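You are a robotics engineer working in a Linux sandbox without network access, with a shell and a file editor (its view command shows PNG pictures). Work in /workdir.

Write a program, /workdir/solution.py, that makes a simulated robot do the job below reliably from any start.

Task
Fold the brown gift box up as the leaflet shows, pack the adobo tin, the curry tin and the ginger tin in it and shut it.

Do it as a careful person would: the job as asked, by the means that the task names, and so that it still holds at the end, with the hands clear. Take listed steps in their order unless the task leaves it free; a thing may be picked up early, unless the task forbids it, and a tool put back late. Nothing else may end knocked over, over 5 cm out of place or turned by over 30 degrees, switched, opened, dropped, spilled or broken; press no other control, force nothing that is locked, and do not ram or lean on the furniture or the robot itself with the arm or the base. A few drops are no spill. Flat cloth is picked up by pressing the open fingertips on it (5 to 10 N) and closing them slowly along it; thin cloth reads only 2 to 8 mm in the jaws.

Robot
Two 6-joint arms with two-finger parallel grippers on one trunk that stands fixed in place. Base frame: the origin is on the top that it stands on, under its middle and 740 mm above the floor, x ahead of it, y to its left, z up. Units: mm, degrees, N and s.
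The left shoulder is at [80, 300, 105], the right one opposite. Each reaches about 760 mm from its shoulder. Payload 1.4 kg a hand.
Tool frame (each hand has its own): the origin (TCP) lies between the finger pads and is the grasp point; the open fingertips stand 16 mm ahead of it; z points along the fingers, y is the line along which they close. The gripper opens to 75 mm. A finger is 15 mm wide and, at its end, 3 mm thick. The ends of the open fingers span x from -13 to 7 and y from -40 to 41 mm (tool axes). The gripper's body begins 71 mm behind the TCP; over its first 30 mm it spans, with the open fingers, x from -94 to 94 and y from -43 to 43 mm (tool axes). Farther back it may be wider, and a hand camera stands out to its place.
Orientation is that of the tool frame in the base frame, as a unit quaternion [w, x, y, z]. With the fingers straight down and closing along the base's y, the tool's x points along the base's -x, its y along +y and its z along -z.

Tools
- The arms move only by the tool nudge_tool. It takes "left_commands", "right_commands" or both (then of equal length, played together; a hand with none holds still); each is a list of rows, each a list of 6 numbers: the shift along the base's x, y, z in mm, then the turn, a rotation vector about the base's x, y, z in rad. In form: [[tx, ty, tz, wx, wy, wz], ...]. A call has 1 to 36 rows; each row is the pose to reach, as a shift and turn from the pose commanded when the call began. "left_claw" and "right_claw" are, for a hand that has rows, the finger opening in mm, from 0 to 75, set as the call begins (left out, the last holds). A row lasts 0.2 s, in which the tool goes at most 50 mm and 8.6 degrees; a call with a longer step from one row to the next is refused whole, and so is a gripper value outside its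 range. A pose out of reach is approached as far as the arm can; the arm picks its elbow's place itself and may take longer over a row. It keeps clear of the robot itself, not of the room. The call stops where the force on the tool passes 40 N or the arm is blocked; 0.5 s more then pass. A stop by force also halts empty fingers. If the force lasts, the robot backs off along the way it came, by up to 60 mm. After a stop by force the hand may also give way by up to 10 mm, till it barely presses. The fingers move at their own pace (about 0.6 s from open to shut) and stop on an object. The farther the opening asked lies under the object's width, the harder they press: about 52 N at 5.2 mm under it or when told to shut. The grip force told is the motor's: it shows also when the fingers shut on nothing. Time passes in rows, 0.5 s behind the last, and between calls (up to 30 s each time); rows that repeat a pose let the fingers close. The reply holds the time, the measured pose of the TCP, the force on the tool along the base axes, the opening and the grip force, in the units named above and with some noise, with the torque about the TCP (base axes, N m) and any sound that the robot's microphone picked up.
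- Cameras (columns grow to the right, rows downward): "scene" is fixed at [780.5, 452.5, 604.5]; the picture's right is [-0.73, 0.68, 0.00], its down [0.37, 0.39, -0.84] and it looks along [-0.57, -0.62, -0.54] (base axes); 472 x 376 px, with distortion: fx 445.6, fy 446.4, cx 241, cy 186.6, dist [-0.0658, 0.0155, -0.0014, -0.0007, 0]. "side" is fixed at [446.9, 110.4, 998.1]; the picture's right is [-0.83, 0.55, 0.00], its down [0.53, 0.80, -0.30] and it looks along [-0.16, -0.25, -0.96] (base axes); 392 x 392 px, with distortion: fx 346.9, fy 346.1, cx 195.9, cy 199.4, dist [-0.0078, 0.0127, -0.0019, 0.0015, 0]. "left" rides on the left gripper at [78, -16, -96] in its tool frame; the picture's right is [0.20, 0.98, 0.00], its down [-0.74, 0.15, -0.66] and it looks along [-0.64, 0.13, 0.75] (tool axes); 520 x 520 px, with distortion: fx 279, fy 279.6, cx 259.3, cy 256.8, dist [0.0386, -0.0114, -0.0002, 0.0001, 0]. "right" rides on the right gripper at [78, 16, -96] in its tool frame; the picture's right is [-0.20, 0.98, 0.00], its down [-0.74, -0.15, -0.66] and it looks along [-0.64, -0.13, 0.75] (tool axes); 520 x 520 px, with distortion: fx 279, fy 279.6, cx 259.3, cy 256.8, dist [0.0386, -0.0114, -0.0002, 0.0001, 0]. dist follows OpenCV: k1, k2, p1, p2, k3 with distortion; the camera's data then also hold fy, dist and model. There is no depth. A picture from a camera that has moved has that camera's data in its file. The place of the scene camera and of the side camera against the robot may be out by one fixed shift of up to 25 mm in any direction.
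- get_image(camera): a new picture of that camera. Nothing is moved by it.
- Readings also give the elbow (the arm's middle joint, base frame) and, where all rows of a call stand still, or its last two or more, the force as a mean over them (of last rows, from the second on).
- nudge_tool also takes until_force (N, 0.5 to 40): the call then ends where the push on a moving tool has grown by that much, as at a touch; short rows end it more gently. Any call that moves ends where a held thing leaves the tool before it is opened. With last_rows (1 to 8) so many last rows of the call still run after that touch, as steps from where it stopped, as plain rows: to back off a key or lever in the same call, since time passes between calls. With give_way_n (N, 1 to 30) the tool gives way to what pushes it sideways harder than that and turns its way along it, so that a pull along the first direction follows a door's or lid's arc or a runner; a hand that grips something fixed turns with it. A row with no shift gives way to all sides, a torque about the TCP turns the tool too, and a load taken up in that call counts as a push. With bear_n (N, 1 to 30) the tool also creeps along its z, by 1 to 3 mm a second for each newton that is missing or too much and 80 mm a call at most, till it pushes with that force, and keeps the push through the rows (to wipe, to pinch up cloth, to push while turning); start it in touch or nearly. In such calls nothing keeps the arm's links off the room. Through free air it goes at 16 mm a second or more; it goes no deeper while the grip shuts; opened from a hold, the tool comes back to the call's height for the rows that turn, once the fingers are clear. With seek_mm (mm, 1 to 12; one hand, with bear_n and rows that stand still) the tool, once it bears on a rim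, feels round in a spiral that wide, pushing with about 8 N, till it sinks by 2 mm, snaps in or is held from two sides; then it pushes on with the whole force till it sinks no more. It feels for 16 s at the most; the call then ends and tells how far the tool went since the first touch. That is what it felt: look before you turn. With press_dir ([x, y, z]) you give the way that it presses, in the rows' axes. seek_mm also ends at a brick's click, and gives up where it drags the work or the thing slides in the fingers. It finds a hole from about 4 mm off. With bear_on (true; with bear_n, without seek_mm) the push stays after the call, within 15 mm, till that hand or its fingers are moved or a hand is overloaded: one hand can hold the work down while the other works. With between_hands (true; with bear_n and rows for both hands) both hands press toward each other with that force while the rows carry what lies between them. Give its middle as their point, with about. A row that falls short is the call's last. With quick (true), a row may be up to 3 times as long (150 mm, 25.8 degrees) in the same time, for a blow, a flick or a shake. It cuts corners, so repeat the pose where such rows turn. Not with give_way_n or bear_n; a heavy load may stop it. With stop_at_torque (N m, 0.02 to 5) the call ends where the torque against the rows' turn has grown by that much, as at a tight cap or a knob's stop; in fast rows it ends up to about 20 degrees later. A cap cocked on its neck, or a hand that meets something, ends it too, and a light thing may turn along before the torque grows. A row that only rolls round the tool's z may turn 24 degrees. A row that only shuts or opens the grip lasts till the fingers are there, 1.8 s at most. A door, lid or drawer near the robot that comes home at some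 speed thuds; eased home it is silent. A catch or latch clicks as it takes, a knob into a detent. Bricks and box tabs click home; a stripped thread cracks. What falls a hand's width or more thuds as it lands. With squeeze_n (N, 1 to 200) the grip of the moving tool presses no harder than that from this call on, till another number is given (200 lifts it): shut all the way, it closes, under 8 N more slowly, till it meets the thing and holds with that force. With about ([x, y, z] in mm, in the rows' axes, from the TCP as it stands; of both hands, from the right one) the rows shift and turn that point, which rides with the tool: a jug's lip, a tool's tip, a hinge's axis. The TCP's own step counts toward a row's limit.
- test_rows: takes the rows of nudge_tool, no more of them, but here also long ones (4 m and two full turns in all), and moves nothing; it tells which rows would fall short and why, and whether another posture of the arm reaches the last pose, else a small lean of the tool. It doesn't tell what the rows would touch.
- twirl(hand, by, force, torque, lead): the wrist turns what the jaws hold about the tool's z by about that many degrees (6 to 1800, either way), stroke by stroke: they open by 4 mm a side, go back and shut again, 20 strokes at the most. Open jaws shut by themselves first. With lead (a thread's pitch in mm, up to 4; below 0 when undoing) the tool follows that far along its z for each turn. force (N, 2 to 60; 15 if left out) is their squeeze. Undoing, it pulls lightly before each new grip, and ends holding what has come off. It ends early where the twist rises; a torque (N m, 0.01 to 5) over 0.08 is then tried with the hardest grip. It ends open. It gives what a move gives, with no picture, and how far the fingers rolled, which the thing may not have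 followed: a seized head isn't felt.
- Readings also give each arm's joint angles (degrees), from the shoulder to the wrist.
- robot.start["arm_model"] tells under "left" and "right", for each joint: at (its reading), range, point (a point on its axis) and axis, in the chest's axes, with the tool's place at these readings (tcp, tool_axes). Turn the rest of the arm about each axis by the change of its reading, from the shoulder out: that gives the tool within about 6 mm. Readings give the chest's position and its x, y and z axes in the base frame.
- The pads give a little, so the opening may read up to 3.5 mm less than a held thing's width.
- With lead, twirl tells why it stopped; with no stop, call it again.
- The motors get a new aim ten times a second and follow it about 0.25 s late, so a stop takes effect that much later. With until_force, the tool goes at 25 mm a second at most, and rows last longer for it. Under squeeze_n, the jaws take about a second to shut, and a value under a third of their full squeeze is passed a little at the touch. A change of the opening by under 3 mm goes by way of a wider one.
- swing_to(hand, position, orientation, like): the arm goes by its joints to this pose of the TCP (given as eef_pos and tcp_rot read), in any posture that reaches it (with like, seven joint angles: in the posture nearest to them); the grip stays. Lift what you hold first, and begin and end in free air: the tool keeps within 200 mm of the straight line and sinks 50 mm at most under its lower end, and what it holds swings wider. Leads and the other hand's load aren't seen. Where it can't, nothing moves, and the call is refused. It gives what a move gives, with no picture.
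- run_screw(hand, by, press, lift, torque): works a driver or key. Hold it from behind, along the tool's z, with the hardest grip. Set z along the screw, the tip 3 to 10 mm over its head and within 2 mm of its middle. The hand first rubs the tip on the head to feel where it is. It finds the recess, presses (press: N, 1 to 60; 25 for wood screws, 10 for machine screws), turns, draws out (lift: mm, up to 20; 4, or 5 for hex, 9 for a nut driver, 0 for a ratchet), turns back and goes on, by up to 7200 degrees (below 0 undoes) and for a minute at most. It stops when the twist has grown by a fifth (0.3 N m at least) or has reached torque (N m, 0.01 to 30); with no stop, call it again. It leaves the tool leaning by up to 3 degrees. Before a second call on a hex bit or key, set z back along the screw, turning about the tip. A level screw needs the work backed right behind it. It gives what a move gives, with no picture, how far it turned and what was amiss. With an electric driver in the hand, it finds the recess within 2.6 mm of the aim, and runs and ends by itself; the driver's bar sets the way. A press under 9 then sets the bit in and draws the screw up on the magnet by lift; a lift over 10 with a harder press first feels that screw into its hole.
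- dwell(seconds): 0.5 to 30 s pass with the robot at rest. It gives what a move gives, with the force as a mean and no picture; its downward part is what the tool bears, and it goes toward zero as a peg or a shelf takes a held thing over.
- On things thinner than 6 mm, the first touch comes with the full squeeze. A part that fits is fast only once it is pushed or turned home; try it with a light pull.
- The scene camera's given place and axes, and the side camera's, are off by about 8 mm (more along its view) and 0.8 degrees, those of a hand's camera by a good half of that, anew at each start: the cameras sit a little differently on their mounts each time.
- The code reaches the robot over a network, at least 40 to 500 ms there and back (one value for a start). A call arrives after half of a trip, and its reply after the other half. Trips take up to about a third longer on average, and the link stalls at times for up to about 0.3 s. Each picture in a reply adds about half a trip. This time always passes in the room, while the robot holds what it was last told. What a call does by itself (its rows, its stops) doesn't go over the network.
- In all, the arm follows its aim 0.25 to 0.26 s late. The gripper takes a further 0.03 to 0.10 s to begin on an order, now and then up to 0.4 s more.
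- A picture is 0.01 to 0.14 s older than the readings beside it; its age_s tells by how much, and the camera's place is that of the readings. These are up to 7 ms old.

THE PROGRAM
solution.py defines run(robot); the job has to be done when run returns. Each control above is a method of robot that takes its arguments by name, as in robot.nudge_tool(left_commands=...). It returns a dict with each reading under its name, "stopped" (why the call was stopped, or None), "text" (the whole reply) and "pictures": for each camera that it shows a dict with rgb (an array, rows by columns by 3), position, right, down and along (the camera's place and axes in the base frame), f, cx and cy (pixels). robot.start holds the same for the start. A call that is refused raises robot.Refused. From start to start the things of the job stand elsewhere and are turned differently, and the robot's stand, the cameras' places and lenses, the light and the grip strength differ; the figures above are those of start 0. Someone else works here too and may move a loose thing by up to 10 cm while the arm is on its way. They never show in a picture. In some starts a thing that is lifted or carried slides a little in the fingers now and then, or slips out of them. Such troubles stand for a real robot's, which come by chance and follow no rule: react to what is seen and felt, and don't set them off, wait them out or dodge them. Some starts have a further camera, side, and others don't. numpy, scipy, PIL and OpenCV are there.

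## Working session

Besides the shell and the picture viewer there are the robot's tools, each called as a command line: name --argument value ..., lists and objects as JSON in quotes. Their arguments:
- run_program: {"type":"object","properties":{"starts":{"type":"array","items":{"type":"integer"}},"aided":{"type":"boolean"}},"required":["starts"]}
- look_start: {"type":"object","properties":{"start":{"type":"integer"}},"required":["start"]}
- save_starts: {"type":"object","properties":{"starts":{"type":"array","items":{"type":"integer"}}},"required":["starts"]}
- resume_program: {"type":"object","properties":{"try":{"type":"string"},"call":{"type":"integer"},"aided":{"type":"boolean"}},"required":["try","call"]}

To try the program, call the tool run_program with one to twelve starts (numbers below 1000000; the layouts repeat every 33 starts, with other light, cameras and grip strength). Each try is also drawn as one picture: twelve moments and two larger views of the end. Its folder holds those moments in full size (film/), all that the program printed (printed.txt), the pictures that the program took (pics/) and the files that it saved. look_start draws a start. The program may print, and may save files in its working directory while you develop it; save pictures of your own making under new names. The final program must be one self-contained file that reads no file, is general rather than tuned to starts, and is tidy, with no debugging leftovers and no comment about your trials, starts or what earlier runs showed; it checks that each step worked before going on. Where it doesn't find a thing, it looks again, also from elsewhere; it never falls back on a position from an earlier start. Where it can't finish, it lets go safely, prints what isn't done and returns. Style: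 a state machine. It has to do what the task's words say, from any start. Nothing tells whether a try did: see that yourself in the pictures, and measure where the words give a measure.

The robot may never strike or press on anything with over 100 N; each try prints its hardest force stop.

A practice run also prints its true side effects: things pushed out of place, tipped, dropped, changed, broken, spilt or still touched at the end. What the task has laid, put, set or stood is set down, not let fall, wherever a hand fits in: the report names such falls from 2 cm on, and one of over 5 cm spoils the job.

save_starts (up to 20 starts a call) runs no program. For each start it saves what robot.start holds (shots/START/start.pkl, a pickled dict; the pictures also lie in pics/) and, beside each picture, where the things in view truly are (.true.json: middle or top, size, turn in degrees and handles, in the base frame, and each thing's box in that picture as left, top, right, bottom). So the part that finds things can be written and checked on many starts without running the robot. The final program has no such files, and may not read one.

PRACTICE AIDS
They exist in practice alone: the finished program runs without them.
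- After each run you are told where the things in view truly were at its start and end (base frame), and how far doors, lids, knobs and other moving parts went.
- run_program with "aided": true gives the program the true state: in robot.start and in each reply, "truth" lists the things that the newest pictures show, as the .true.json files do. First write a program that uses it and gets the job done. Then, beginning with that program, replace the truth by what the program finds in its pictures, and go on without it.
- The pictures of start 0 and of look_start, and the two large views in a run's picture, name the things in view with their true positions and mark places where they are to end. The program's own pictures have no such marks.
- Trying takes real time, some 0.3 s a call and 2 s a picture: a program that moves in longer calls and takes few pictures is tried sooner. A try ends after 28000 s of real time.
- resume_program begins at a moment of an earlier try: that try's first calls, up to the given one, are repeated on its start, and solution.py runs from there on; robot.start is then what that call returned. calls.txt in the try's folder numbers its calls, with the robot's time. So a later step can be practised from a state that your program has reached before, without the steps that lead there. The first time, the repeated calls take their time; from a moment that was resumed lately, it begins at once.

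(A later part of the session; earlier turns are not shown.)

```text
truly, parts that move: brown gift box right front ear turns from 90 (shut) to 0 (open) degrees: -0 at the start, -0 to 154.9 on the way, 89.5 at the end; brown gift box front wall turns from 90 (shut) to 0 (open) degrees: 0 at the start, -3.9 to 93 on the way, 84.6 at the end; brown gift box right outer wall turns from 90 (shut) to 0 (open) degrees: 0 at the start, -1.2 to 90.4 on the way, 89.6 at the end; brown gift box right wall top turns from 90 (shut) to 0 (open) degrees: 0 at the start, 0 to 98.1 on the way, 89.7 at the end; brown gift box right inner wall turns from 90 (shut) to 0 (open) degrees: 0 at the start, 0 to 110.7 on the way, 89.7 at the end; brown gift box left front ear turns from 90 (shut) to 0 (open) degrees: -0 at the start, -0 to 150.9 on the way, 89.5 at the end; brown gift box right back ear turns from 90 (shut) to 0 (open) degrees: 0 at the start, -29.7 to 155.3 on the way, 89.6 at the end; brown gift box back wall turns from 90 (shut) to 0 (open) degrees: -0 at the start, -2.5 to 148.4 on the way, 88.2 at the end
['424:finish'] setbacks 0 cpu 91

start 39: the program ran to its end; ended at 1121 s after 472 calls; force stops 0; side effects: none; picture: runs/096_start39/film.png
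truly, at the start (base frame, mm): brown gift box middle [292.0, -232.0, 2.0], turned 83.0 degrees; adobo tin middle [190.0, 228.0, 17.0], turned -133.0 degrees; brown gift box inside top [288.0, -231.0, 3.0], turned 83.0 degrees; curry tin middle [263.0, 179.0, 17.0], turned -124.0 degrees; ginger tin middle [336.0, 130.0, 17.0], turned -115.0 degrees; brown gift box front wall middle [387.0, -244.0, 2.0], turned to 0.0 degrees (shut 90.0, open 0.0); brown gift box left front ear middle [370.0, -372.0, 2.0], turned to -0.0 degrees (shut 90.0, open 0.0); brown gift box left outer wall middle [274.0, -367.0, 2.0], turned to 0.0 degrees (shut 90.0, open 0.0); brown gift box left wall top middle [270.0, -402.0, 2.0], turned to 0.0 degrees (shut 90.0, open 0.0); white tin board middle [263.0, 179.0, 4.0], turned -124.0 degrees; brown gift box right front ear middle [403.0, -116.0, 2.0], turned to -0.0 degrees (shut 90.0, open 0.0); brown gift box left inner wall middle [265.0, -437.0, 2.0], turned to 0.0 degrees (shut 90.0, open 0.0); brown gift box back wall middle [196.0, -219.0, 2.0], turned to -0.0 degrees (shut 90.0, open 0.0); brown gift box right outer wall middle [309.0, -97.0, 2.0], turned to 0.0 degrees (shut 90.0, open 0.0); brown gift box left back ear middle [181.0, -347.0, 2.0], turned to 0.0 degrees (shut 90.0, open 0.0); brown gift box right wall top middle [314.0, -61.0, 2.0], turned to 0.0 degrees (shut 90.0, open 0.0)
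truly, at the end (base frame, mm): brown gift box middle [366.0, -127.0, 2.0], turned -94.0 degrees; white tin board middle [255.0, 179.0, 4.0], turned -125.0 degrees; brown gift box right wall top middle [359.0, -227.0, 67.0], turned to 90.9 degrees (shut 90.0, open 0.0); brown gift box right front ear middle [321.0, -224.0, 35.0], turned to 89.5 degrees (shut 90.0, open 0.0); brown gift box right outer wall middle [358.0, -230.0, 34.0], turned to 89.6 degrees (shut 90.0, open 0.0); brown gift box right inner wall middle [359.0, -223.0, 34.0], turned to 88.4 degrees (shut 90.0, open 0.0); brown gift box right lid wing middle [362.0, -219.0, 40.0], turned to 89.1 degrees (shut 90.0, open 0.0); brown gift box lid middle [369.0, -127.0, 64.0], turned to 93.0 degrees (shut 90.0, open 0.0); brown gift box tuck flap middle [306.0, -122.0, 33.0], turned to 86.3 degrees (shut 90.0, open 0.0); brown gift box front wall middle [299.0, -122.0, 34.0], turned to 84.7 degrees (shut 90.0, open 0.0); brown gift box left front ear middle [335.0, -24.0, 35.0], turned to 89.5 degrees (shut 90.0, open 0.0); brown gift box left wall top middle [373.0, -27.0, 67.0], turned to 90.0 degrees (shut 90.0, open 0.0); brown gift box back wall middle [430.0, -131.0, 34.0], turned to 89.1 degrees (shut 90.0, open 0.0); brown gift box left outer wall middle [374.0, -23.0, 34.0], turned to 89.6 degrees (shut 90.0, open 0.0); brown gift box left inner wall middle [373.0, -31.0, 35.0], turned to 89.4 degrees (shut 90.0, open 0.0); brown gift box left lid wing middle [375.0, -35.0, 40.0], turned to 89.1 degrees (shut 90.0, open 0.0)
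truly, parts that move: brown gift box front wall turns from 90 (shut) to 0 (open) degrees: 0 at the start, -3.8 to 94.5 on the way, 84.7 at the end; brown gift box left front ear turns from 90 (shut) to 0 (open) degrees: -0 at the start, -0 to 155.1 on the way, 89.5 at the end; brown gift box left outer wall turns from 90 (shut) to 0 (open) degrees: 0 at the start, -0.2 to 90.4 on the way, 89.6 at the end; brown gift box left wall top turns from 90 (shut) to 0 (open) degrees: 0 at the start, 0 to 98.7 on the way, 90 at the end; brown gift box right front ear turns from 90 (shut) to 0 (open) degrees: -0 at the start, -0 to 152 on the way, 89.5 at the end; brown gift box left inner wall turns from 90 (shut) to 0 (open) degrees: 0 at the start, 0 to 111.4 on the way, 89.4 at the end; brown gift box back wall turns from 90 (shut) to 0 (open) degrees: -0 at the start, -1 to 92.1 on the way, 89.1 at the end; brown gift box right outer wall turns from 90 (shut) to 0 (open) degrees: 0 at the start, 0 to 90.4 on the way, 89.6 at the end
press_lid: the crease 'flap' stands at only 78 degrees
['470:finish'] setbacks 1 cpu 116
```

```bash
cd /workdir
for s in 50 39; do echo "#### $s"; sed -n '/fold_wings/,$p' runs/096_start$s/notes.txt | cut -c1-170; done; echo "#### 64"; sed -n '/stow_tin/,$p' runs/096_start64/notes.txt | cut -c1-170 | head -12; grep -h "tin at" runs/096_*/notes.txt | awk '{print $4,$5,$6}' | tr '\n' ';'
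```

```text
#### 50
== 345 fold_wings
   station [ 320. -137. -113.] room 14
351 L 321,-137,249 e11,-7,-0
   station [ 340. -105.  -92.] room 7
371 L 341,-106,267 e12,-7,-0 li=45/43 fl=-12 lw=93/88 rw=95/96
== 371 crease_lid
394 L 345,-108,267 e12,-6,-1 li=66/66 fl=-4/-2 rw=89/88
== 394 tuck
419 L 348,-108,265 e12,-7,-2 li=72/75 fl=95/94
== 419 press_lid
433 L 348,-110,266 e12,-9,-1 li=89/94 fl=76/85
TROUBLE the crease 'flap' stands at only 76 degrees @ press_lid confirm
== 433 recover
   unseen lw rw
443 L 348,-110,266 e12,-9,-1 rw=73/89
== 443 fold_wings
   unseen lw
   unseen lw
   unseen lw
453 L 347,-110,266 e11,-9,-1 li=94/94 lw=98/89
TROUBLE the place [314. -29. -35.] is out of reach @ fold_wings take_wings approach make_room reach
== 453 recover
   unseen lw
   unseen lw
   unseen lw
465 L 347,-109,265 e11,-8,-2 rw=79/89
== 465 tuck
   STOP 476 stopped in row 3 (left hand): the force on the tool passed its limit at 47 N (the readings are from after the stop); the commanded
TROUBLE stopped in row 3 (left hand): the force on the tool passed its limit at 47 N (the readings are from after the stop); the commanded pose is now the mea @ tuck take
== 476 recover
   unseen lw
   unseen lw
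494 L 357,-109,261 e10,-9,-0 fl=85/85 lw=76/89
== 494 fold_wings
   unseen lw
502 L 357,-108,261 e10,-8,0 rw=68/89
TROUBLE the place [336.  13. -32.] is out of reach @ fold_wings take_wings approach make_room reach
== 502 recover
510 L 357,-108,261 e10,-8,-0 li=88/94 fl=80/85 lw=88/89 rw=78/89
== 510 press_lid
   unseen f
   unseen f
   unseen f
528 L 357,-108,261 e10,-8,0 li=96/94 fl=87/85
== 528 finish
#### 39
== 359 fold_wings
   station [ 353. -131. -104.] room 14
365 L 353,-131,256 e-10,-4,-0
   station [ 350. -125.  -93.] room 13
385 L 352,-125,267 e-11,-2,-0 li=48/43 fl=-13 lw=87/88 rw=93/96
== 385 crease_lid
407 L 354,-130,267 e-10,-3,-0 li=65/63 fl=3/1 rw=87/88
== 407 tuck
432 L 356,-130,266 e-10,-3,-0 li=69/70 fl=97/97
== 432 press_lid
446 L 356,-130,266 e-10,-3,-0 li=91/93 fl=78/86
TROUBLE the crease 'flap' stands at only 78 degrees @ press_lid confirm
== 446 recover
   unseen rw
456 L 355,-129,266 e-11,-2,-0 li=85/93 fl=85/86 lw=76/89 rw=98/89
== 456 press_lid
470 L 356,-129,266 e-10,-2,-0 li=93/93 lw=70/89
== 470 finish
#### 64
== 295 stow_tin
TROUBLE the adobo tin is not in sight @ stow_tin seek_tin
== 325 recover
333 L 332,65,282 e3,-3,-0
== 333 fetch_tin
   station [333.  56. 276.] room 25
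TROUBLE the adobo tin is not in sight @ fetch_tin seek_tin
== 353 recover
361 L 332,65,282 e3,-3,-0
== 361 fetch_tin
   station [326.  53. 276.] room 25
TROUBLE the adobo tin is not in sight @ fetch_tin seek_tin
[ 8. -53.;[12. 0. 12.];[ 9. 41.;[ 4. -53.;[ 1. -3.;[ 2. 38.;[ 5. -51.;[ 3. -4.;[ 4. 44.;[ 7. -48.;[ 5. 7.;[ 4. 42.;[ 2. -48.;[ 1. 3.;[ 3. 39.;[ 5. -46.;[ 3. 2.;[ 7. 41.;[ -4. -62.;[-3. 1. 12.];[-3. 38. 12.];[ 3. -46.;[ 3. -1.;[ 3. 42.;[ 1. -42.;[-2. 43. 12.];[15. -7. 12.];[ 4. -44.;[-0. 1. 12.];[-0. 39. 12.];[ 4. -52.;[ 5. 4.;[ 7. 45.;
```

View /workdir/runs/096_start50/film.png

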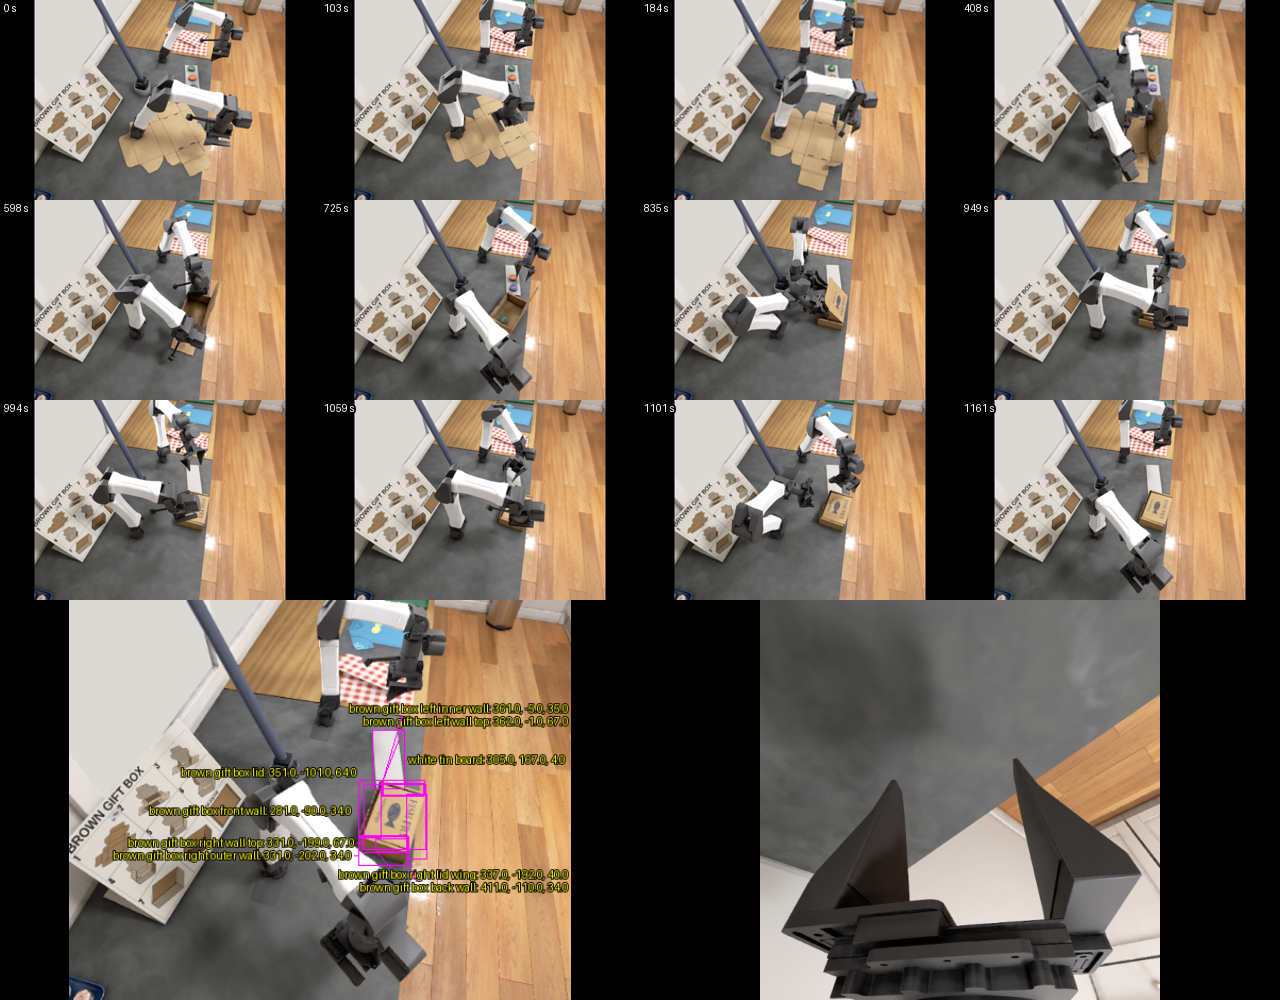

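```bash
cd /workdir && ls src bak && wc -l src/*.py && cat src/h_job.py
```

```text
bak:
src_1400
src_1500
src_1545
src_1610
src_1817
src_1930
src_2100
src_2225

src:
a_geometry.py
b_arm.py
c_box.py
d_world.py
e_body.py
f_aims.py
g_worker.py
h_job.py
   151 src/a_geometry.py
   155 src/b_arm.py
   125 src/c_box.py
   466 src/d_world.py
   245 src/e_body.py
   260 src/f_aims.py
   260 src/g_worker.py
   647 src/h_job.py
  2309 total


# ------------------------------------------------------------------------------------------------------------ the job

class Job(Worker):
    """The state machine.  Each state is a method that does one step, checks it and names the next state."""
    PATIENCE = 14
    LOOKOUTS = [(hand, np.array([x, -SIDE[hand] * y, 0.0])) for x, y in ((300, 150), (280, 560), (460, 300)) for hand in HANDS]

    def __init__(self, robot):
        super().__init__(robot)
        self.state, self.setbacks, self.album = "survey", 0, list(self.views.values())
        self.calibrated, self.creased, self.built, self.packed, self.load, self.shut = [], False, [], {}, None, False
        self.ear_side, self.camera_side, self.packer, self.cramped = 0, 1, "left", False

    # ---- stations

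    def ear_hand(self):
        """The hand and the side of the front ear that is nearest to the table's edge."""
        lead = self.frame("right").axes[:, 1] @ self.edge.outward
        self.ear_side = -1 if lead < 0.17 - 0.12 * self.ear_side else 1
        return NAME_OF[-self.ear_side], self.ear_side

    def ear_station(self):
        hand, side = self.ear_hand()
        needs = [Need(hand, aims_of(TAKE_EAR, LIFT_EAR), side)]
        return self.station(self.world.pose, needs, (0, 220, 0), (EAR_SPOT * [1, side, 1], 0, 0), jut=40)

    def regrip_station(self, hand, side):
        needs = [Need(hand, aims_of(LIFT_EAR, take_raised_ear(50)), side)]
        return self.station((*self.world.pose[:2], 90 + self.edge.heading), needs, (190, 200, 30))

    def bend_station(self, hand, side):
        work = [*aims_of(take_raised_ear(80)[-1:], BEND_FRONT), BEND_FRONT[-1].aims[-1].backed(45).shifted(30 * UP)]
        needs = [Need(hand, work, side), Need(self.near, aims_of(take_wall(30, *TURNING_GRIP, self.camera_side)))]
        return self.station(self.world.pose, needs, (120, 160, 25), stay=True)

    def turn_plan(self):
        """The camera's side, the place for turning the blank end for end and the angle to turn it by."""
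        plans = []
        yaw = self.world.pose[2]
        ahead = (self.mirrored((0, 0, 288))[2] + self.edge.heading - yaw) % 360
        for camera in (1, -1):
            for angle in (ahead, ahead - 360):
                place, room = self.station((*self.mirrored((310, -170, 0))[:2], yaw), [Need(self.near, [wall_aim(*TURNING_GRIP, camera)])],
                                           (90, 220, 0), sweep=np.linspace(0, angle, 7))
                plans.append((room - abs(angle) / 40, camera, place, angle))
        return max(plans, key=lambda plan: plan[0])

    def lid_station(self):
        needs = [Need(self.near, [wall_aim(*TURNING_GRIP, self.camera_side)]),
                 Need(self.far, aims_of(TAKE_FLAT_LID, raise_lid(0), crease_back(lid_aim(92))))]
        wish = self.mirrored((355, -205, 288)) + [0, 0, self.edge.heading]
        return self.station(wish, needs, (60, 200, 20), (WING_SPOT * [1, SIDE[self.far], 1], 28, 70), jut=15)

    def side_gestures(self, hand):
        inward, backward, lean = (38, 0, 15) if hand == self.far else (20, 12, 25)
        return sweep_ears(inward, backward, self.world.angle(hand + " back ear")), lift_side(lean)

    def side_station(self, hand):
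        hold, wish = (HOLD_FRONT, (305, -255, 268)) if hand == self.far else (SIDE_GRIP, (375, -165, 245))
        work = aims_of(*self.side_gestures(hand), CREASE_EARS, ROLL_SIDE, PRESS_SIDE, NUDGE_BACK if hand == self.far else [])
        return self.station(self.mirrored(wish), [Need(OTHER[hand], [hold]), Need(hand, work[::2])], jut=5)

    def packing_station(self):
        needs = [Need(self.far, [SIDE_GRIP]), Need(self.packer, [aim for spot in TIN_SPOTS for aim in put_tin(*spot)[::2]])]
        both, room = self.station(self.mirrored((350, -150, 256)), needs + self.wing_needs())
        return (both, room) if room > 16 else self.station(self.mirrored((310, -150, 268)), needs, stay=True)

    def slant(self, hand):
        return 45 if hand == self.far else 60

    def wing_needs(self):
        return [Need(hand, [*aims_of(take_wing(-5, self.slant(hand))), *(wing_aim(wing, -5, self.slant(hand)) for wing in (70, 98))])
                for hand in HANDS]

    def wing_station(self):
        return self.station(self.mirrored((360, -150, 252)), [*self.wing_needs(), Need(self.far, [SIDE_GRIP])], stay=True)

    def tuck_station(self):
        needs = [*(Need(hand, [wing_aim(98, 45, self.slant(hand)), wing_aim(90, 45, self.slant(hand)).backed(48)]) for hand in HANDS),
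                 Need(self.near, aims_of(STEADY[1:])), Need(self.far, aims_of(take_flap(45, -13, -1), lower_lid(45), take_flap(70), tuck_flap())[::2])]
        return self.station(self.mirrored((360, -140, 268)), needs, jut=-3)

    # ---- looking

    def find_blank(self):
        self.world.expect_pose((280, 0, 90), 20, 0.02)
        self.world.expect_pose(self.world.search(self.album, np.array([290, 0, 180]), (170, 450, 180)), 25, 0.02)
        return max(self.world.correct(view) or 0 for view in sorted(self.album, key=lambda view: view.camera in HANDS)) > 0.55

    def find_surroundings(self):
        """Finds the table's edge, the tins and the board that they stand on in a row; gives whether all were found."""
        views = [self.world.orient(view) for view in self.album]
        self.edge = TableEdge.find(views, self.world.box())
        for name in TINS:
            for choice in ([view for view in views if view.camera in self.fixed], views):
                place = find_tin(choice, name, np.array([200, 150, 0]), 620, 4, edge=self.edge)
                if place is not None:
                    self.tins[name] = place
                    break
        if len(self.tins) < len(TINS) or not self.edge:
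            return False
        places = np.array(list(self.tins.values()))[:, :2]
        along = np.linalg.svd(places - places.mean(0))[2][0]
        self.board = Frame((*places.mean(0), math.degrees(math.atan2(along[1], along[0]))))
        return True

    def look_round(self, found):
        """Adds pictures from more and more places to the album until a search succeeds in them."""
        for hand, spot in self.LOOKOUTS:
            if found():
                return
            self.album += [self.view_of(hand, spot), *map(self.body.picture, self.fixed)]
            self.park(hand)
        if not found():
            raise Trouble("the blank, a tin or the table's edge is not in sight")

    def floor_under(self, place):
        if self.is_inside(place):
            return CARD
        return BOARD_HEIGHT if (abs(self.board.inside(place)[:2]) < (50, 140)).all() else 0

    def is_inside(self, place):
        return len(self.built) == 2 and (abs(Frame(self.world.pose).inside(place)[:2]) < (52, 84)).all()

    def spot_tin(self, views, name, centre, reach, glare=1):
        """Where the views show a tin within reach of a centre, on the board, on the table or in the box; else None."""
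        views = [self.world.orient(view) for view in views]
        rough = find_tin(views, name, centre, reach, 2 + reach // 200, CARD, self.edge, glare)
        return rough if rough is None else find_tin(views, name, rough, 20, 1.5, self.floor_under(rough), glare=glare)

    def seek_tin(self, name, centre):
        """Looks for a tin with the fixed cameras, then with a hand, round where it should be, in the box and all over."""
        place = self.spot_tin(map(self.body.picture, self.fixed), name, centre, 600)
        for hand, spot in [(self.packer, centre), (self.packer, self.world.box().centre), *self.LOOKOUTS]:
            if place is not None:
                return place
            place = self.spot_tin([self.view_of(hand, spot)], name, spot, 300)
            if hand != self.packer:
                self.park(hand)
        raise Trouble(f"the {name} is not in sight")

    def calibrate(self, hand):
        """Measures an arm's true geometry from pictures of the flat blank."""
        views = [self.views[hand]]
        for _ in range(7):
            self.inspect(hand, np.r_[self.world.at[hand + " arm"], self.world.at[hand]], 50)
            views.append(self.views[hand])
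        self.world.sight_fingertips(views)
        self.park(hand)
        self.album += views[1:]
        self.calibrated.append(hand)

    def lid_lean(self):
        return self.world.angle("back") + self.world.angle("lid") - 90

    def present(self, *names):
        return {name: self.world.angle(name) for name in names}

    def is_rolled(self, hand):
        """Whether the inner wall of a hand's side has been rolled over before."""
        return self.world.angle(hand + " top") + self.world.angle(hand + " inner") > 60

    def confirm(self, name, least):
        if self.world.angle(name) < least:
            raise Trouble(f"the crease '{name}' stands at only {self.world.angle(name):.0f} degrees")

    # ---- states

    def survey(self):
        """Finds the things, chooses the side to work on and measures the arms."""
        if not self.calibrated:
            self.look_round(self.find_blank)
            self.look_round(self.find_surroundings)
            self.packer = "left" if self.board.origin[1] > 0 else "right"
            middle = (self.world.pose[1] + self.board.origin[1]) / 2
            self.near = self.packer if abs(middle) > 270 else OTHER[self.packer]
            self.far, self.camera_side = OTHER[self.near], SIDE[self.near]
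        for hand in (self.near, self.far):
            if hand not in self.calibrated:
                self.calibrate(hand)
        self.look(*self.fixed)
        self.look_round(self.find_surroundings)
        return "drag_to_edge"

    def drag_to_edge(self):
        """Slides the blank until a front ear hangs over the table's edge, where a finger fits under it."""
        for _ in range(7):
            station, _ = self.ear_station()
            way = (station - self.world.pose) * [1, 1, 0]
            if -20 < way @ self.edge.outward < 7 and norm(way) < 40:
                return "lift_ear"
            self.drag(way - 5 * unit(way))
        raise Trouble("the blank does not slide to the table's edge")

    def drag_plan(self, way):
        """The hand and the spot on the base for dragging the blank, and as much of the way as that hand can go."""
        plans = []
        for hand in HANDS:
            for spot in DRAG_SPOTS:
                shares = np.array([0, 0.35, 0.7, 1])
                rooms = np.min(self.rooms(self.world.pose + np.outer(shares, way), [Need(hand, [spot, spot.shifted(45 * UP)], 1)]), axis=0)
                plans += [(min(*rooms[:i + 1], 20) + 15 * shares[i] - norm(spot.tip) / 30, hand, spot, shares[i]) for i in (1, 2, 3)]
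        _, hand, spot, share = max(plans, key=lambda plan: plan[0])
        return hand, Frame(self.world.pose).place(spot), way * share

    def drag(self, way):
        before, (hand, spot, way) = self.world.pose, self.drag_plan(way)
        self.park(OTHER[hand])
        self.travel(hand, spot.shifted(45 * UP), 75)
        self.locate(spread=3, rocking=0.02)
        if norm(self.world.pose - before) > 15:
            return
        pull = spot.pushing(14 * (0.7 * unit(way) - UP))
        self.body.move(hand, spot.shifted(8 * UP), hold=0)
        self.body.move(hand, spot.pushing(-14 * UP), mm=6)
        self.body.move(hand, pull, pull.shifted(way), mm=15)
        self.body.relax(hand)
        self.body.move(hand, self.body.aim(hand).shifted(60 * UP))
        self.world.expect_pose(before + 0.8 * way, 20)
        self.locate(hand, spread=6 + 0.15 * norm(way), rocking=0.02)

    def lift_ear(self):
        """Takes the overhanging ear, folds it up and pulls the blank back onto the table by it."""
        hand, side = self.ear_hand()
        ear = NAME_OF[side] + " front ear"
        self.park(OTHER[hand])
        self.take(hand, TAKE_EAR, "the ear", side=side)
        self.perform(hand, LIFT_EAR, side)
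        self.world.expect_angles({ear: 88}, 5)
        self.carry(hand, self.regrip_station(hand, side)[0])
        self.release(hand, 50, 50)
        self.locate(hand, spread=12, creases={ear: 50})
        self.confirm(ear, 25)
        return "bend_front"

    def bend_front(self):
        """Folds the front wall up by its raised ear."""
        side = max(NAME_OF, key=lambda side: self.world.angle(NAME_OF[side] + " front ear"))
        hand, ear = NAME_OF[-side], NAME_OF[side] + " front ear"
        self.park(OTHER[hand])
        self.take(hand, take_raised_ear(self.world.angle(ear)), "the ear", side=side)
        self.carry(hand, self.bend_station(hand, side)[0])
        self.perform(hand, BEND_FRONT, side)
        self.release(hand, 30, 45, 30 * UP)
        self.locate(hand, spread=12, creases={"front": 31, ear: 49})
        self.confirm("front", 18)
        return "turn_round"

    def hold_front(self, u, skew, camera):
        self.take(self.near, take_wall(self.world.angle("front"), u, skew, camera), "the front wall")
        self.world.expect_angles({"front": 88}, 3)

    def turn_round(self):
        """Turns the blank by its front wall, so that the lid lies away from the robot with a wing over the table's edge."""
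        _, self.camera_side, place, angle = self.turn_plan()
        self.park(self.far)
        self.hold_front(*TURNING_GRIP, self.camera_side)
        if abs(angle) > 30:
            self.carry(self.near, place)
            self.carry(self.near, *(place + [0, 0, part] for part in np.linspace(0, angle, 11)[1:]), moment=0.1 * np.sign(angle))
        self.carry(self.near, self.lid_station()[0])
        self.seat(self.near, 8)
        self.locate(self.far, spread=12, rocking=1)
        return "raise_back"

    def raise_back(self):
        """Folds the back wall up by the lid."""
        back = self.world.angle("back")
        self.take(self.far, TAKE_FLAT_LID if back < 20 else take_raised_lid(back, self.world.angle("lid")), "the lid")
        self.perform(self.far, raise_lid(back))
        self.release(self.near, 60, 85)
        self.world.expect_angles({"lid": 0}, 5)
        self.locate(self.near, spread=10, rocking=1, creases={"back": 92, "front": 50})
        self.confirm("back", 70)
        return "crease_back"

    def crease_back(self):
        """Bends the back wall far over for a while, so that it stays upright afterwards."""
        self.park(self.near)
        self.perform(self.far, crease_back(self.frame(self.far).local(self.body.pose(self.far))))
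        self.release(self.far, 60, 100)
        self.world.expect_angles({"lid": 0, "left wing": 0, "right wing": 0}, 4)
        self.locate(*HANDS, spread=6, creases={"back": 85, "front": 48, "left back ear": -20, "right back ear": -20})
< truncated lines 315-393 >
...outer": 90, "front": 86, "back": 86}, 3)
        self.release(OTHER[hand])
        self.locate(hand, creases={hand + " outer": 90})
        self.confirm(hand + " outer", 80)
        self.built.append(hand)
        return "fetch_tin" if len(self.built) == 2 else "fold_ears"

    def shift_box(self, station):
        if norm((station - self.world.pose) * [1, 1, 3]) > 25:
            self.park(self.near)
            self.hold_side()
            self.carry(self.far, station)
            self.seat(self.far, 3)
            self.release(self.far, 35)
            self.locate(self.far, spread=10)

    def tin_grip(self, place, axes):
        """A grip on a tin with the lean of these axes, from the direction that leaves most room."""
        turned = turn_about(2, np.arange(0, 360, 10.0)) @ axes
        grips = Aim(place + 3.5 * UP - turned @ TIN_GRIP, turned)
        planner, rooms = self.planner(self.packer, board=False), []
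        for lift in (0, 70):
            joints, room = self.body.arms[self.packer].solve(grips.shifted(lift * UP))
            shape = self.body.balls(self.packer, joints, 75)
            rooms += [room, trunk_clearance(shape), 2 * planner.fixed_clearance(shape) + 25, 2 * planner.box.gap_to(shape.part(MOVING)) + 15]
        best = (np.minimum(rooms, 40).min(0) + 0.1 * np.minimum(rooms, 60).mean(0)).argmax()
        return Aim(grips.place[best], turned[best])

    def free_spot(self):
        """The farthest of the tins' usual spots in the box that is free, else the freest place."""
        spots = np.vstack([TIN_SPOTS, [(f, u) for f in (-3, 12, 22) for u in range(-60, 49, 9)]])
        taken = np.array([(0, 999), *self.packed.values()])
        distances = norm(spots[:, None] + (0, TIN_SLIDE) - taken).min(1)
        return spots[np.minimum(distances, 53).argmax()]

    def note_tin(self, name, place):
        self.tins.pop(name, None)
        if self.is_inside(place):
            self.packed[name] = self.frame(self.packer).inside(place)[:2]
        else:
            self.tins[name] = place

    def reach_tin(self, name, place, axes):
        """Lowers the open hand round a tin, with a look at each height; gives whether it has stayed, and where it is."""
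        hand, grip = self.packer, self.tin_grip(place, axes)
        self.travel(hand, grip.shifted(70 * UP), 75)
        for lower in (30, 0, None):
            views = [self.body.picture(hand)]
            seen = self.spot_tin(views, name, place, 150)
            if seen is None:
                seen = self.spot_tin(views, name, place, 15, glare=2) if lower else place
            if seen is None or norm(seen - place) > 12:
                self.body.move(hand, grip.shifted(70 * UP))
                return False, seen
            grip, place = grip.shifted(seen - place), seen
            self.body.move(hand, grip.shifted((lower or 0) * UP), mm=12)
        return True, place

    def fetch_tin(self):
        """Picks up the next tin that isn't in the box."""
        hand, name = self.packer, next(name for name in TINS if name not in self.packed)
        if not self.packed:
            self.shift_box(self.packing_station()[0])
        self.park(OTHER[hand])
        axes = self.frame(hand).place(put_tin(*self.free_spot())[-1]).axes
        place = self.tins.pop(name, None)
        for _ in range(5):
            if place is None:
                place = self.seek_tin(name, self.body.pose(hand).tip * [1, 1, 0])
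            if self.is_inside(place):
                self.note_tin(name, place)
                return self.next_step()
            reached, place = self.reach_tin(name, place, axes)
            if reached:
                self.body.grip(hand, 0, squeeze_n=30, hold=4)
                self.check_grip(hand, "the " + name, *TIN_GAPS)
                self.load = name
                self.body.move(hand, self.body.aim(hand).shifted(45 * UP), mm=15)
                return "stow_tin"
        raise Trouble(f"the {name} does not stay in its place")

    def stow_tin(self):
        """Sets the held tin down in the box, and looks whether it stands there."""
        hand, name, way = self.packer, self.load, put_tin(*self.free_spot())
        self.approach(hand, [Stroke(way)], load=28)
        self.check_grip(hand, "the " + name, *TIN_GAPS)
        self.perform(hand, [Stroke(way[1:], mm=12)])
        self.body.relax(hand)
        self.body.grip(hand, 59, squeeze_n=200)
        self.load = None
        self.perform(hand, [Stroke([way[-1].shifted(22 * UP), *way[2:0:-1]])])
        views = [self.body.picture(hand)]
        self.perform(hand, [Stroke(way[:1])])
        self.locate(spread=3)
        place = self.spot_tin(views, name, self.frame(hand).place(way[-1]).tip, 60)
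        self.note_tin(name, self.seek_tin(name, self.world.box().centre) if place is None else place)
        return self.next_step()

    def both(self, aims, poses, claw=None):
        """Takes each hand through its aims, in step, while the box goes through these poses."""
        paths = {hand: self.body.line(hand, [Frame(pose, SIDE[hand]).place(aim) for aim, pose in zip(aims[hand], poses)], 40, 8)
                 for hand in HANDS}
        self.body.play(paths, dict.fromkeys(HANDS, claw))

    def leave_wing(self, hand):
        """Lets a wing come to rest on the side wall, and draws the fingers off it."""
        frame, aim = self.frame(hand), self.body.aim(hand)
        crease, direction = frame.point(on_lid(45, 0, 92)), SIDE[hand] * frame.axes @ rising(45)
        self.body.move(hand, aim.turned(turn(8 * direction), crease).pushing(), mm=6)
        self.release(hand, 26, 48)

    def take_wings(self):
        """Both hands take a wing each; gives the wings' angles as they are held."""
        wings = {hand: max(0, self.world.angle(hand + " wing")) for hand in HANDS}
        takes = {hand: take_wing(self.lid_lean(), self.slant(hand), wings[hand]) for hand in HANDS}
        for hand in HANDS:
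            self.approach(hand, takes[hand])
        for hand in HANDS:
            self.perform(hand, takes[hand][1:2])
        self.both({hand: takes[hand][2].aims * 4 for hand in HANDS}, [self.world.pose] * 4, 0)
        for hand in HANDS:
            self.check_grip(hand, "a wing")
        self.holders = list(HANDS)
        return {hand: max(22, wing) for hand, wing in wings.items()}

    def fold_wings(self):
        """Folds both wings at once, and lowers the lid by them until the side walls keep them in."""
        if self.lid_lean() < 12:
            self.shift_box(self.wing_station()[0])
        self.locate(*HANDS, spread=2, creases=self.present("lid", "left wing", "right wing"))
        wings, lean = self.take_wings(), self.lid_lean()
        start, end, upright = self.world.pose, self.tuck_station()[0], min(lean, 0)
        steps = np.linspace(0, 1, 16)[1:]
        self.both({hand: [wing_aim(wings[hand] + (98 - wings[hand]) * share, lean + (upright - lean) * min(1, 3 * share), self.slant(hand))
                          for share in steps] for hand in HANDS}, [start] * len(steps))
        lids = upright + (45 - upright) * steps
        self.both({hand: [wing_aim(98, lid, self.slant(hand), push=1.5) for lid in lids] for hand in HANDS},
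                  start + np.outer(ramp(lids, 10, 45), end - start))
        self.body.move(self.near, self.body.aim(self.near).pushing(-3 * UP))
        self.world.expect_angles({"left wing": 92, "right wing": 92, "lid": 45, "flap": self.world.angle("flap") - 13}, 4)
        self.world.expect_angles({"back": 88}, 2)
        self.world.expect_pose(end, 8)
        self.leave_wing(self.far)
        self.locate(spread=8, rocking=1)
        return "crease_lid"

    def crease_lid(self):
        """One hand takes the lid over by its flap and holds it right down for a while, so that it stays low afterwards."""
        lean = self.lid_lean()
        self.take(self.far, take_flap(lean, self.world.angle("flap"), -1), "the flap")
        if self.near in self.holders:
            self.leave_wing(self.near)
        self.park(self.near)
        self.perform(self.far, lower_lid(lean))
        self.leave(self.far)
        self.world.expect_angles({"back": 90, "left wing": 89, "right wing": 89}, 1.5)
        self.locate(self.far, self.near, spread=12, creases={"lid": 66, "flap": 0})
        self.confirm("lid", 55)
        return "tuck"

    def tuck(self):
        """One hand steadies the box while the other bends the flap and lowers it in behind the front wall."""
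        flap = self.world.angle("flap")
        self.do(self.near, STEADY)
        self.holders.append(self.near)
        if abs(self.frame(self.near).inside(self.body.pose(self.near).tip)[2] - 67) > 9:
            raise Trouble("the steadying hand has missed the side wall's top")
        self.take(self.far, take_flap(self.lid_lean(), flap), "the flap")
        self.perform(self.far, tuck_flap(flap))
        self.holders.clear()
        self.body.relax(self.near)
        self.body.move(self.near, self.body.aim(self.near).shifted(self.frame(self.near).axes @ (0, 35, 70)))
        self.locate(self.far, spread=5, creases={"lid": 70, "flap": 95})
        self.confirm("flap", 78)
        return "press_lid"

    def press_lid(self):
        """Presses the lid shut and looks whether it stays so."""
        self.do(self.far, shut_lid(min(self.lid_lean(), 84)))
        self.locate(self.far, self.near, spread=8, creases={"lid": 91, "flap": 87})
        self.confirm("lid", 84)
        self.confirm("flap", 78)
        self.shut = True
        return "finish"

    def finish(self):
        for hand in HANDS:
            self.park(hand)
        return None

    def next_step(self):
        """The state that follows from what is done and from how the box stands."""
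        angle = self.world.angle
        if len(self.calibrated) < 2 or not self.edge:
            return "survey"
        if not self.creased and angle("front") < 18:
            return "bend_front" if max(angle("left front ear"), angle("right front ear")) > 25 else "drag_to_edge"
        if not self.creased:
            return "turn_round"
        if len(self.built) < 2:
            ears = min(angle(f"{self.side_hand()} {end} ear") for end in ("front", "back"))
            return "roll_side" if ears > 82 or self.is_rolled(self.side_hand()) else "fold_ears"
        if len(self.packed) < len(TINS):
            return "stow_tin" if self.load else "fetch_tin"
        if self.lid_lean() < 30 or min(angle("left wing"), angle("right wing")) < 75:
            return "fold_wings"
        if angle("flap") > 78 and self.lid_lean() > 55:
            return "finish" if self.shut else "press_lid"
        return "crease_lid" if self.lid_lean() < 55 else "tuck"

    def shapes(self):
        """Crease angles that the box may have come to in the present stage of the work."""
        if not self.creased:
            return [{"back": back, "front": min(50, self.world.angle("front"))} for back in (0, 30, 55, 80)]
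        if len(self.built) < 2:
            names = [f"{self.side_hand()} {panel}" for panel in ("outer", "top", "inner")]
            return [dict(zip(names, angles)) for angles in ((0, 0, 0), (35, 0, 0), (55, 48, 65), (90, 90, 90))]
        return [{"lid": lid, "left wing": wing, "right wing": wing} for lid, wing in ((0, 0), (0, 50), (25, 55), (40, 89), (66, 89), (91, 89))]

    def recover(self):
        """After a setback: lets go of the box, looks at all its loose creases and goes on from what they show."""
        if not TIN_GAPS[0] < self.body.gap(self.packer) < TIN_GAPS[1]:
            self.load = None
        free = [hand for hand in (self.near, self.far) if not (self.load and hand == self.packer)]
        self.let_go(free)
        if self.calibrated:
            fast = tuple(f"{hand} {panel}" for hand in self.built for panel in ("front ear", "back ear", "outer", "inner"))
            self.world.track([self.body.picture(camera) for camera in self.fixed], 15, 0.3, self.shapes())
            self.locate(*free, spread=8, creases=self.present(*(name for name in NAMES[1:] if not name.endswith(("top", *fast)))))
        movable = self.world.angle("front") > 18 and self.lid_lean() < 12 and not self.load
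        return "fetch_box" if self.cramped and movable else self.next_step()

    def fetch_box(self):
        """Slides the box toward where both hands can work on it, by whichever grip can get it farthest."""
        now, grips = self.world.pose, [(SIDE[hand], TAKE_SIDE, 5, 14) for hand in self.built]
        if len(self.built) < 2:
            grips += [(1, take_wall(self.world.angle("front"), u, -0.4 * u, camera), 0.8, 5) for u in (-55, 0, 55) for camera in (1, -1)]
        home = self.mirrored((320, -190, 268) + self.random.normal(size=3) * (15, 20, 4))
        home, _ = self.station((*home[:2], home[2] if self.creased else now[2]), [], (60, 100, 10))
        poses, plans = now + np.outer([0, 0.35, 0.7, 1], home - now), []
        for hand in HANDS:
            for side, gesture, *gaps in grips:
                taking = np.min(self.rooms(poses[:1], [Need(hand, aims_of(gesture), side)]))
                rooms = np.min(self.rooms(poses, [Need(hand, gesture[-1].aims, side)]), axis=0)
                plans += [(min(taking, *rooms[:i + 1], 20) + 5 * i, hand, side, gesture, gaps, poses[i]) for i in (1, 2, 3)]
        _, hand, side, gesture, gaps, station = max(plans, key=lambda plan: plan[0])
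        self.park(OTHER[hand])
        self.take(hand, gesture, "the box", *gaps, side=side)
        self.carry(hand, station)
        self.seat(hand, 3)
        self.release(hand)
        self.locate(hand, spread=12, creases=self.present("front"))
        return self.next_step()

    def give_up(self):
        """Sets down what is held, takes the hands clear and says what isn't done."""
        undone = {"folding the box up": len(self.built) < 2, **{"packing the " + name: name not in self.packed for name in TINS},
                  "shutting the box": not self.shut}
        print("Not done:", ", ".join(step for step, left in undone.items() if left) or "taking the hands clear")
        with contextlib.suppress(Trouble):
            if self.load:
                aim = self.body.aim(self.packer)
                self.body.move(self.packer, aim.shifted((12 - aim.tip[2]) * UP), mm=8)
                self.holders.append(self.packer)
        with contextlib.suppress(Trouble):
            self.let_go(HANDS)
        for hand in HANDS:
            with contextlib.suppress(Trouble):
                self.park(hand)
        return None

    def step(self):
        try:
            self.state = getattr(self, self.state)()
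        except Trouble as trouble:
            print(f"{self.state}: {trouble}")
            self.setbacks, self.cramped = self.setbacks + 1, isinstance(trouble, Cramped)
            self.state = "recover" if self.setbacks < self.PATIENCE else "give_up"


def run(robot):
    job = Job(robot)
    while job.state:
        job.step()
```

```bash
cd /workdir && sed -n 310,398p src/h_job.py; cat runs/096_start64/notes.txt | tail -60
```

```text
    def fold_ears(self):
        """Folds both ears of a side far in, so that they stay square to their walls."""
        hand = self.side_hand()
        ears = (hand + " front ear", hand + " back ear")
        self.present_side(hand)
        self.do(hand, self.side_gestures(hand)[0])
        self.perform(hand, CREASE_EARS)
        self.locate(hand, spread=3, creases={"back": 82, **dict.fromkeys(ears, 95)})
        for ear in ears:
            self.confirm(ear, 82)
        return "roll_side"

    def raise_side(self, hand):
        """The holding hand tips the box, which lifts the side wall's free end so that the other gets under it."""
        holder, lift = OTHER[hand], self.side_gestures(hand)[1]
        self.approach(hand, lift)
        frame, held = self.frame(hand), self.body.aim(holder)
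        self.body.move(holder, held.turned(turn(9 * SIDE[hand] * frame.axes[:, 0]), frame.point((0, -103, 0))).pushing())
        self.perform(hand, lift[1:2])
        self.body.play({hand: self.body.line(hand, [frame.place(lift[2].aims[0])], 10), holder: self.body.line(holder, [held.pushing(), held], 10)})
        self.perform(hand, lift[3:])

    def sink_tabs(self, hand):
        """Pinches the doubled wall, which brings its tabs over their slots, and slides down it until they click."""
        clicks = self.body.clicks
        for gap, height, squeeze in [(24, 36, 8), *((28, 27, squeeze) for squeeze in (8, 8, 6, 11, 8, 6, 11))]:
            self.body.grip(hand, gap, hold=0, squeeze_n=200)
            self.perform(hand, pinch_side(height))
            if 5 < self.body.gap(hand) < 11:
                self.body.grip(hand, 0, hold=3, squeeze_n=squeeze)
                self.perform(hand, SINK_SIDE)
            self.body.relax(hand)
            if self.body.clicks > clicks:
                break
        self.check_grip(hand, "the doubled side wall", 5, 11)
        self.body.grip(hand, 30, squeeze_n=200)
        self.perform(hand, PRESS_SIDE)
        if self.body.clicks == clicks:
            raise Trouble("the side wall's tabs have not clicked")

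    def roll_side(self):
        """Raises the outer wall, rolls the inner wall over the ears and presses its tabs home."""
        hand = self.side_hand()
        self.present_side(hand)
        if not self.built:
            self.do(hand, NUDGE_BACK)
        if self.is_rolled(hand):
            self.do(hand, RESUME_ROLL)
        else:
            self.raise_side(hand)
            self.perform(hand, ROLL_SIDE)
        self.world.expect_angles({hand + " outer": 55, hand + " top": 48, hand + " inner": 65}, 8)
        self.sink_tabs(hand)
        self.world.expect_angles({f"{hand} {panel}": 90 for panel in ("front ear", "back ear", "top", "inner")}, 1.5)
        self.world.expect_angles({hand + " outer": 90, "front": 86, "back": 86}, 3)
        self.release(OTHER[hand])
        self.locate(hand, creases={hand + " outer": 90})
        self.confirm(hand + " outer", 80)
        self.built.append(hand)
        return "fetch_tin" if len(self.built) == 2 else "fold_ears"

    def shift_box(self, station):
        if norm((station - self.world.pose) * [1, 1, 3]) > 25:
            self.park(self.near)
            self.hold_side()
            self.carry(self.far, station)
            self.seat(self.far, 3)
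            self.release(self.far, 35)
            self.locate(self.far, spread=10)

    def tin_grip(self, place, axes):
        """A grip on a tin with the lean of these axes, from the direction that leaves most room."""
        turned = turn_about(2, np.arange(0, 360, 10.0)) @ axes
        grips = Aim(place + 3.5 * UP - turned @ TIN_GRIP, turned)
        planner, rooms = self.planner(self.packer, board=False), []
        for lift in (0, 70):
            joints, room = self.body.arms[self.packer].solve(grips.shifted(lift * UP))
            shape = self.body.balls(self.packer, joints, 75)
            rooms += [room, trunk_clearance(shape), 2 * planner.fixed_clearance(shape) + 25, 2 * planner.box.gap_to(shape.part(MOVING)) + 15]
        best = (np.minimum(rooms, 40).min(0) + 0.1 * np.minimum(rooms, 60).mean(0)).argmax()
        return Aim(grips.place[best], turned[best])

    def free_spot(self):
        """The farthest of the tins' usual spots in the box that is free, else the freest place."""
        spots = np.vstack([TIN_SPOTS, [(f, u) for f in (-3, 12, 22) for u in range(-60, 49, 9)]])
        taken = np.array([(0, 999), *self.packed.values()])
        distances = norm(spots[:, None] + (0, TIN_SLIDE) - taken).min(1)
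        return spots[np.minimum(distances, 53).argmax()]

56 L 376,231,81 e6,-3,-1
   station [358. 231.  81.] room 25
== 56 lift_ear
   station [318. 162. 104.] room 25
72 L 334,152,102 e5,-3,-1 rfe=48/48
== 72 bend_front
   station [305. 258.  79.] room 25
88 L 299,242,82 e6,-2,-1 fr=30/31
== 88 turn_round
   station [347. 200. 251.] room 25
104 L 344,193,251 e6,-3,-1 fr=88/89
== 104 raise_back
118 L 334,203,251 e7,-3,-1 fr=54/54 ba=87/88 li=6/3
== 118 crease_back
132 L 337,205,251 e6,-3,-1 lbe=-12/-14 rbe=-15/-14
== 132 fold_ears
   station [305. 255. 272.] room 25
147 L 304,256,272 e7,-4,-1 fr=87/89
164 L 306,258,273 e7,-3,-1 ba=73/74 rfe=93/92 rbe=96/94
== 164 roll_side
   !! 188 heard: click, click
201 L 307,257,273 e5,-3,-1 ba=83/86 rfe=86/90 rbe=85/90 ro=90/90 rt=93/93 ri=93/86
== 201 fold_ears
   station [344. 131. 282.] room 24
216 L 346,131,283 e5,-5,-0
   unseen lfe
235 L 350,127,280 e2,-5,-2 lfe=95/94 lbe=91/90
== 235 roll_side
   !! 254 heard: click, click
267 L 353,126,279 e3,-5,-3 lfe=82/90 lbe=81/90 lo=86/90 lt=94/92 li=94/87
== 267 fetch_tin
   station [330.  63. 281.] room 25
285 L 332,64,280 e3,-4,-2
== 295 stow_tin
TROUBLE the adobo tin is not in sight @ stow_tin seek_tin
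== 325 recover
333 L 332,65,282 e3,-3,-0
== 333 fetch_tin
   station [333.  56. 276.] room 25
TROUBLE the adobo tin is not in sight @ fetch_tin seek_tin
== 353 recover
361 L 332,65,282 e3,-3,-0
== 361 fetch_tin
   station [326.  53. 276.] room 25
TROUBLE the adobo tin is not in sight @ fetch_tin seek_tin
== 385 recover
393 L 333,65,282 e4,-3,-0
== 393 fetch_tin
   station [338.  55. 276.] room 25
TROUBLE the adobo tin is not in sight @ fetch_tin seek_tin
== 413 recover
421 L 333,65,281 e4,-3,-1 fr=80/85
== 421 fetch_tin
   station [326.  57. 280.] room 25
TROUBLE the adobo tin is not in sight @ fetch_tin seek_tin
== 441 recover
449 L 333,65,282 e4,-3,-0 fr=85/85
== 449 fetch_tin
   station [328.  55. 282.] room 25
TROUBLE the adobo tin is not in sight @ fetch_tin seek_tin
```

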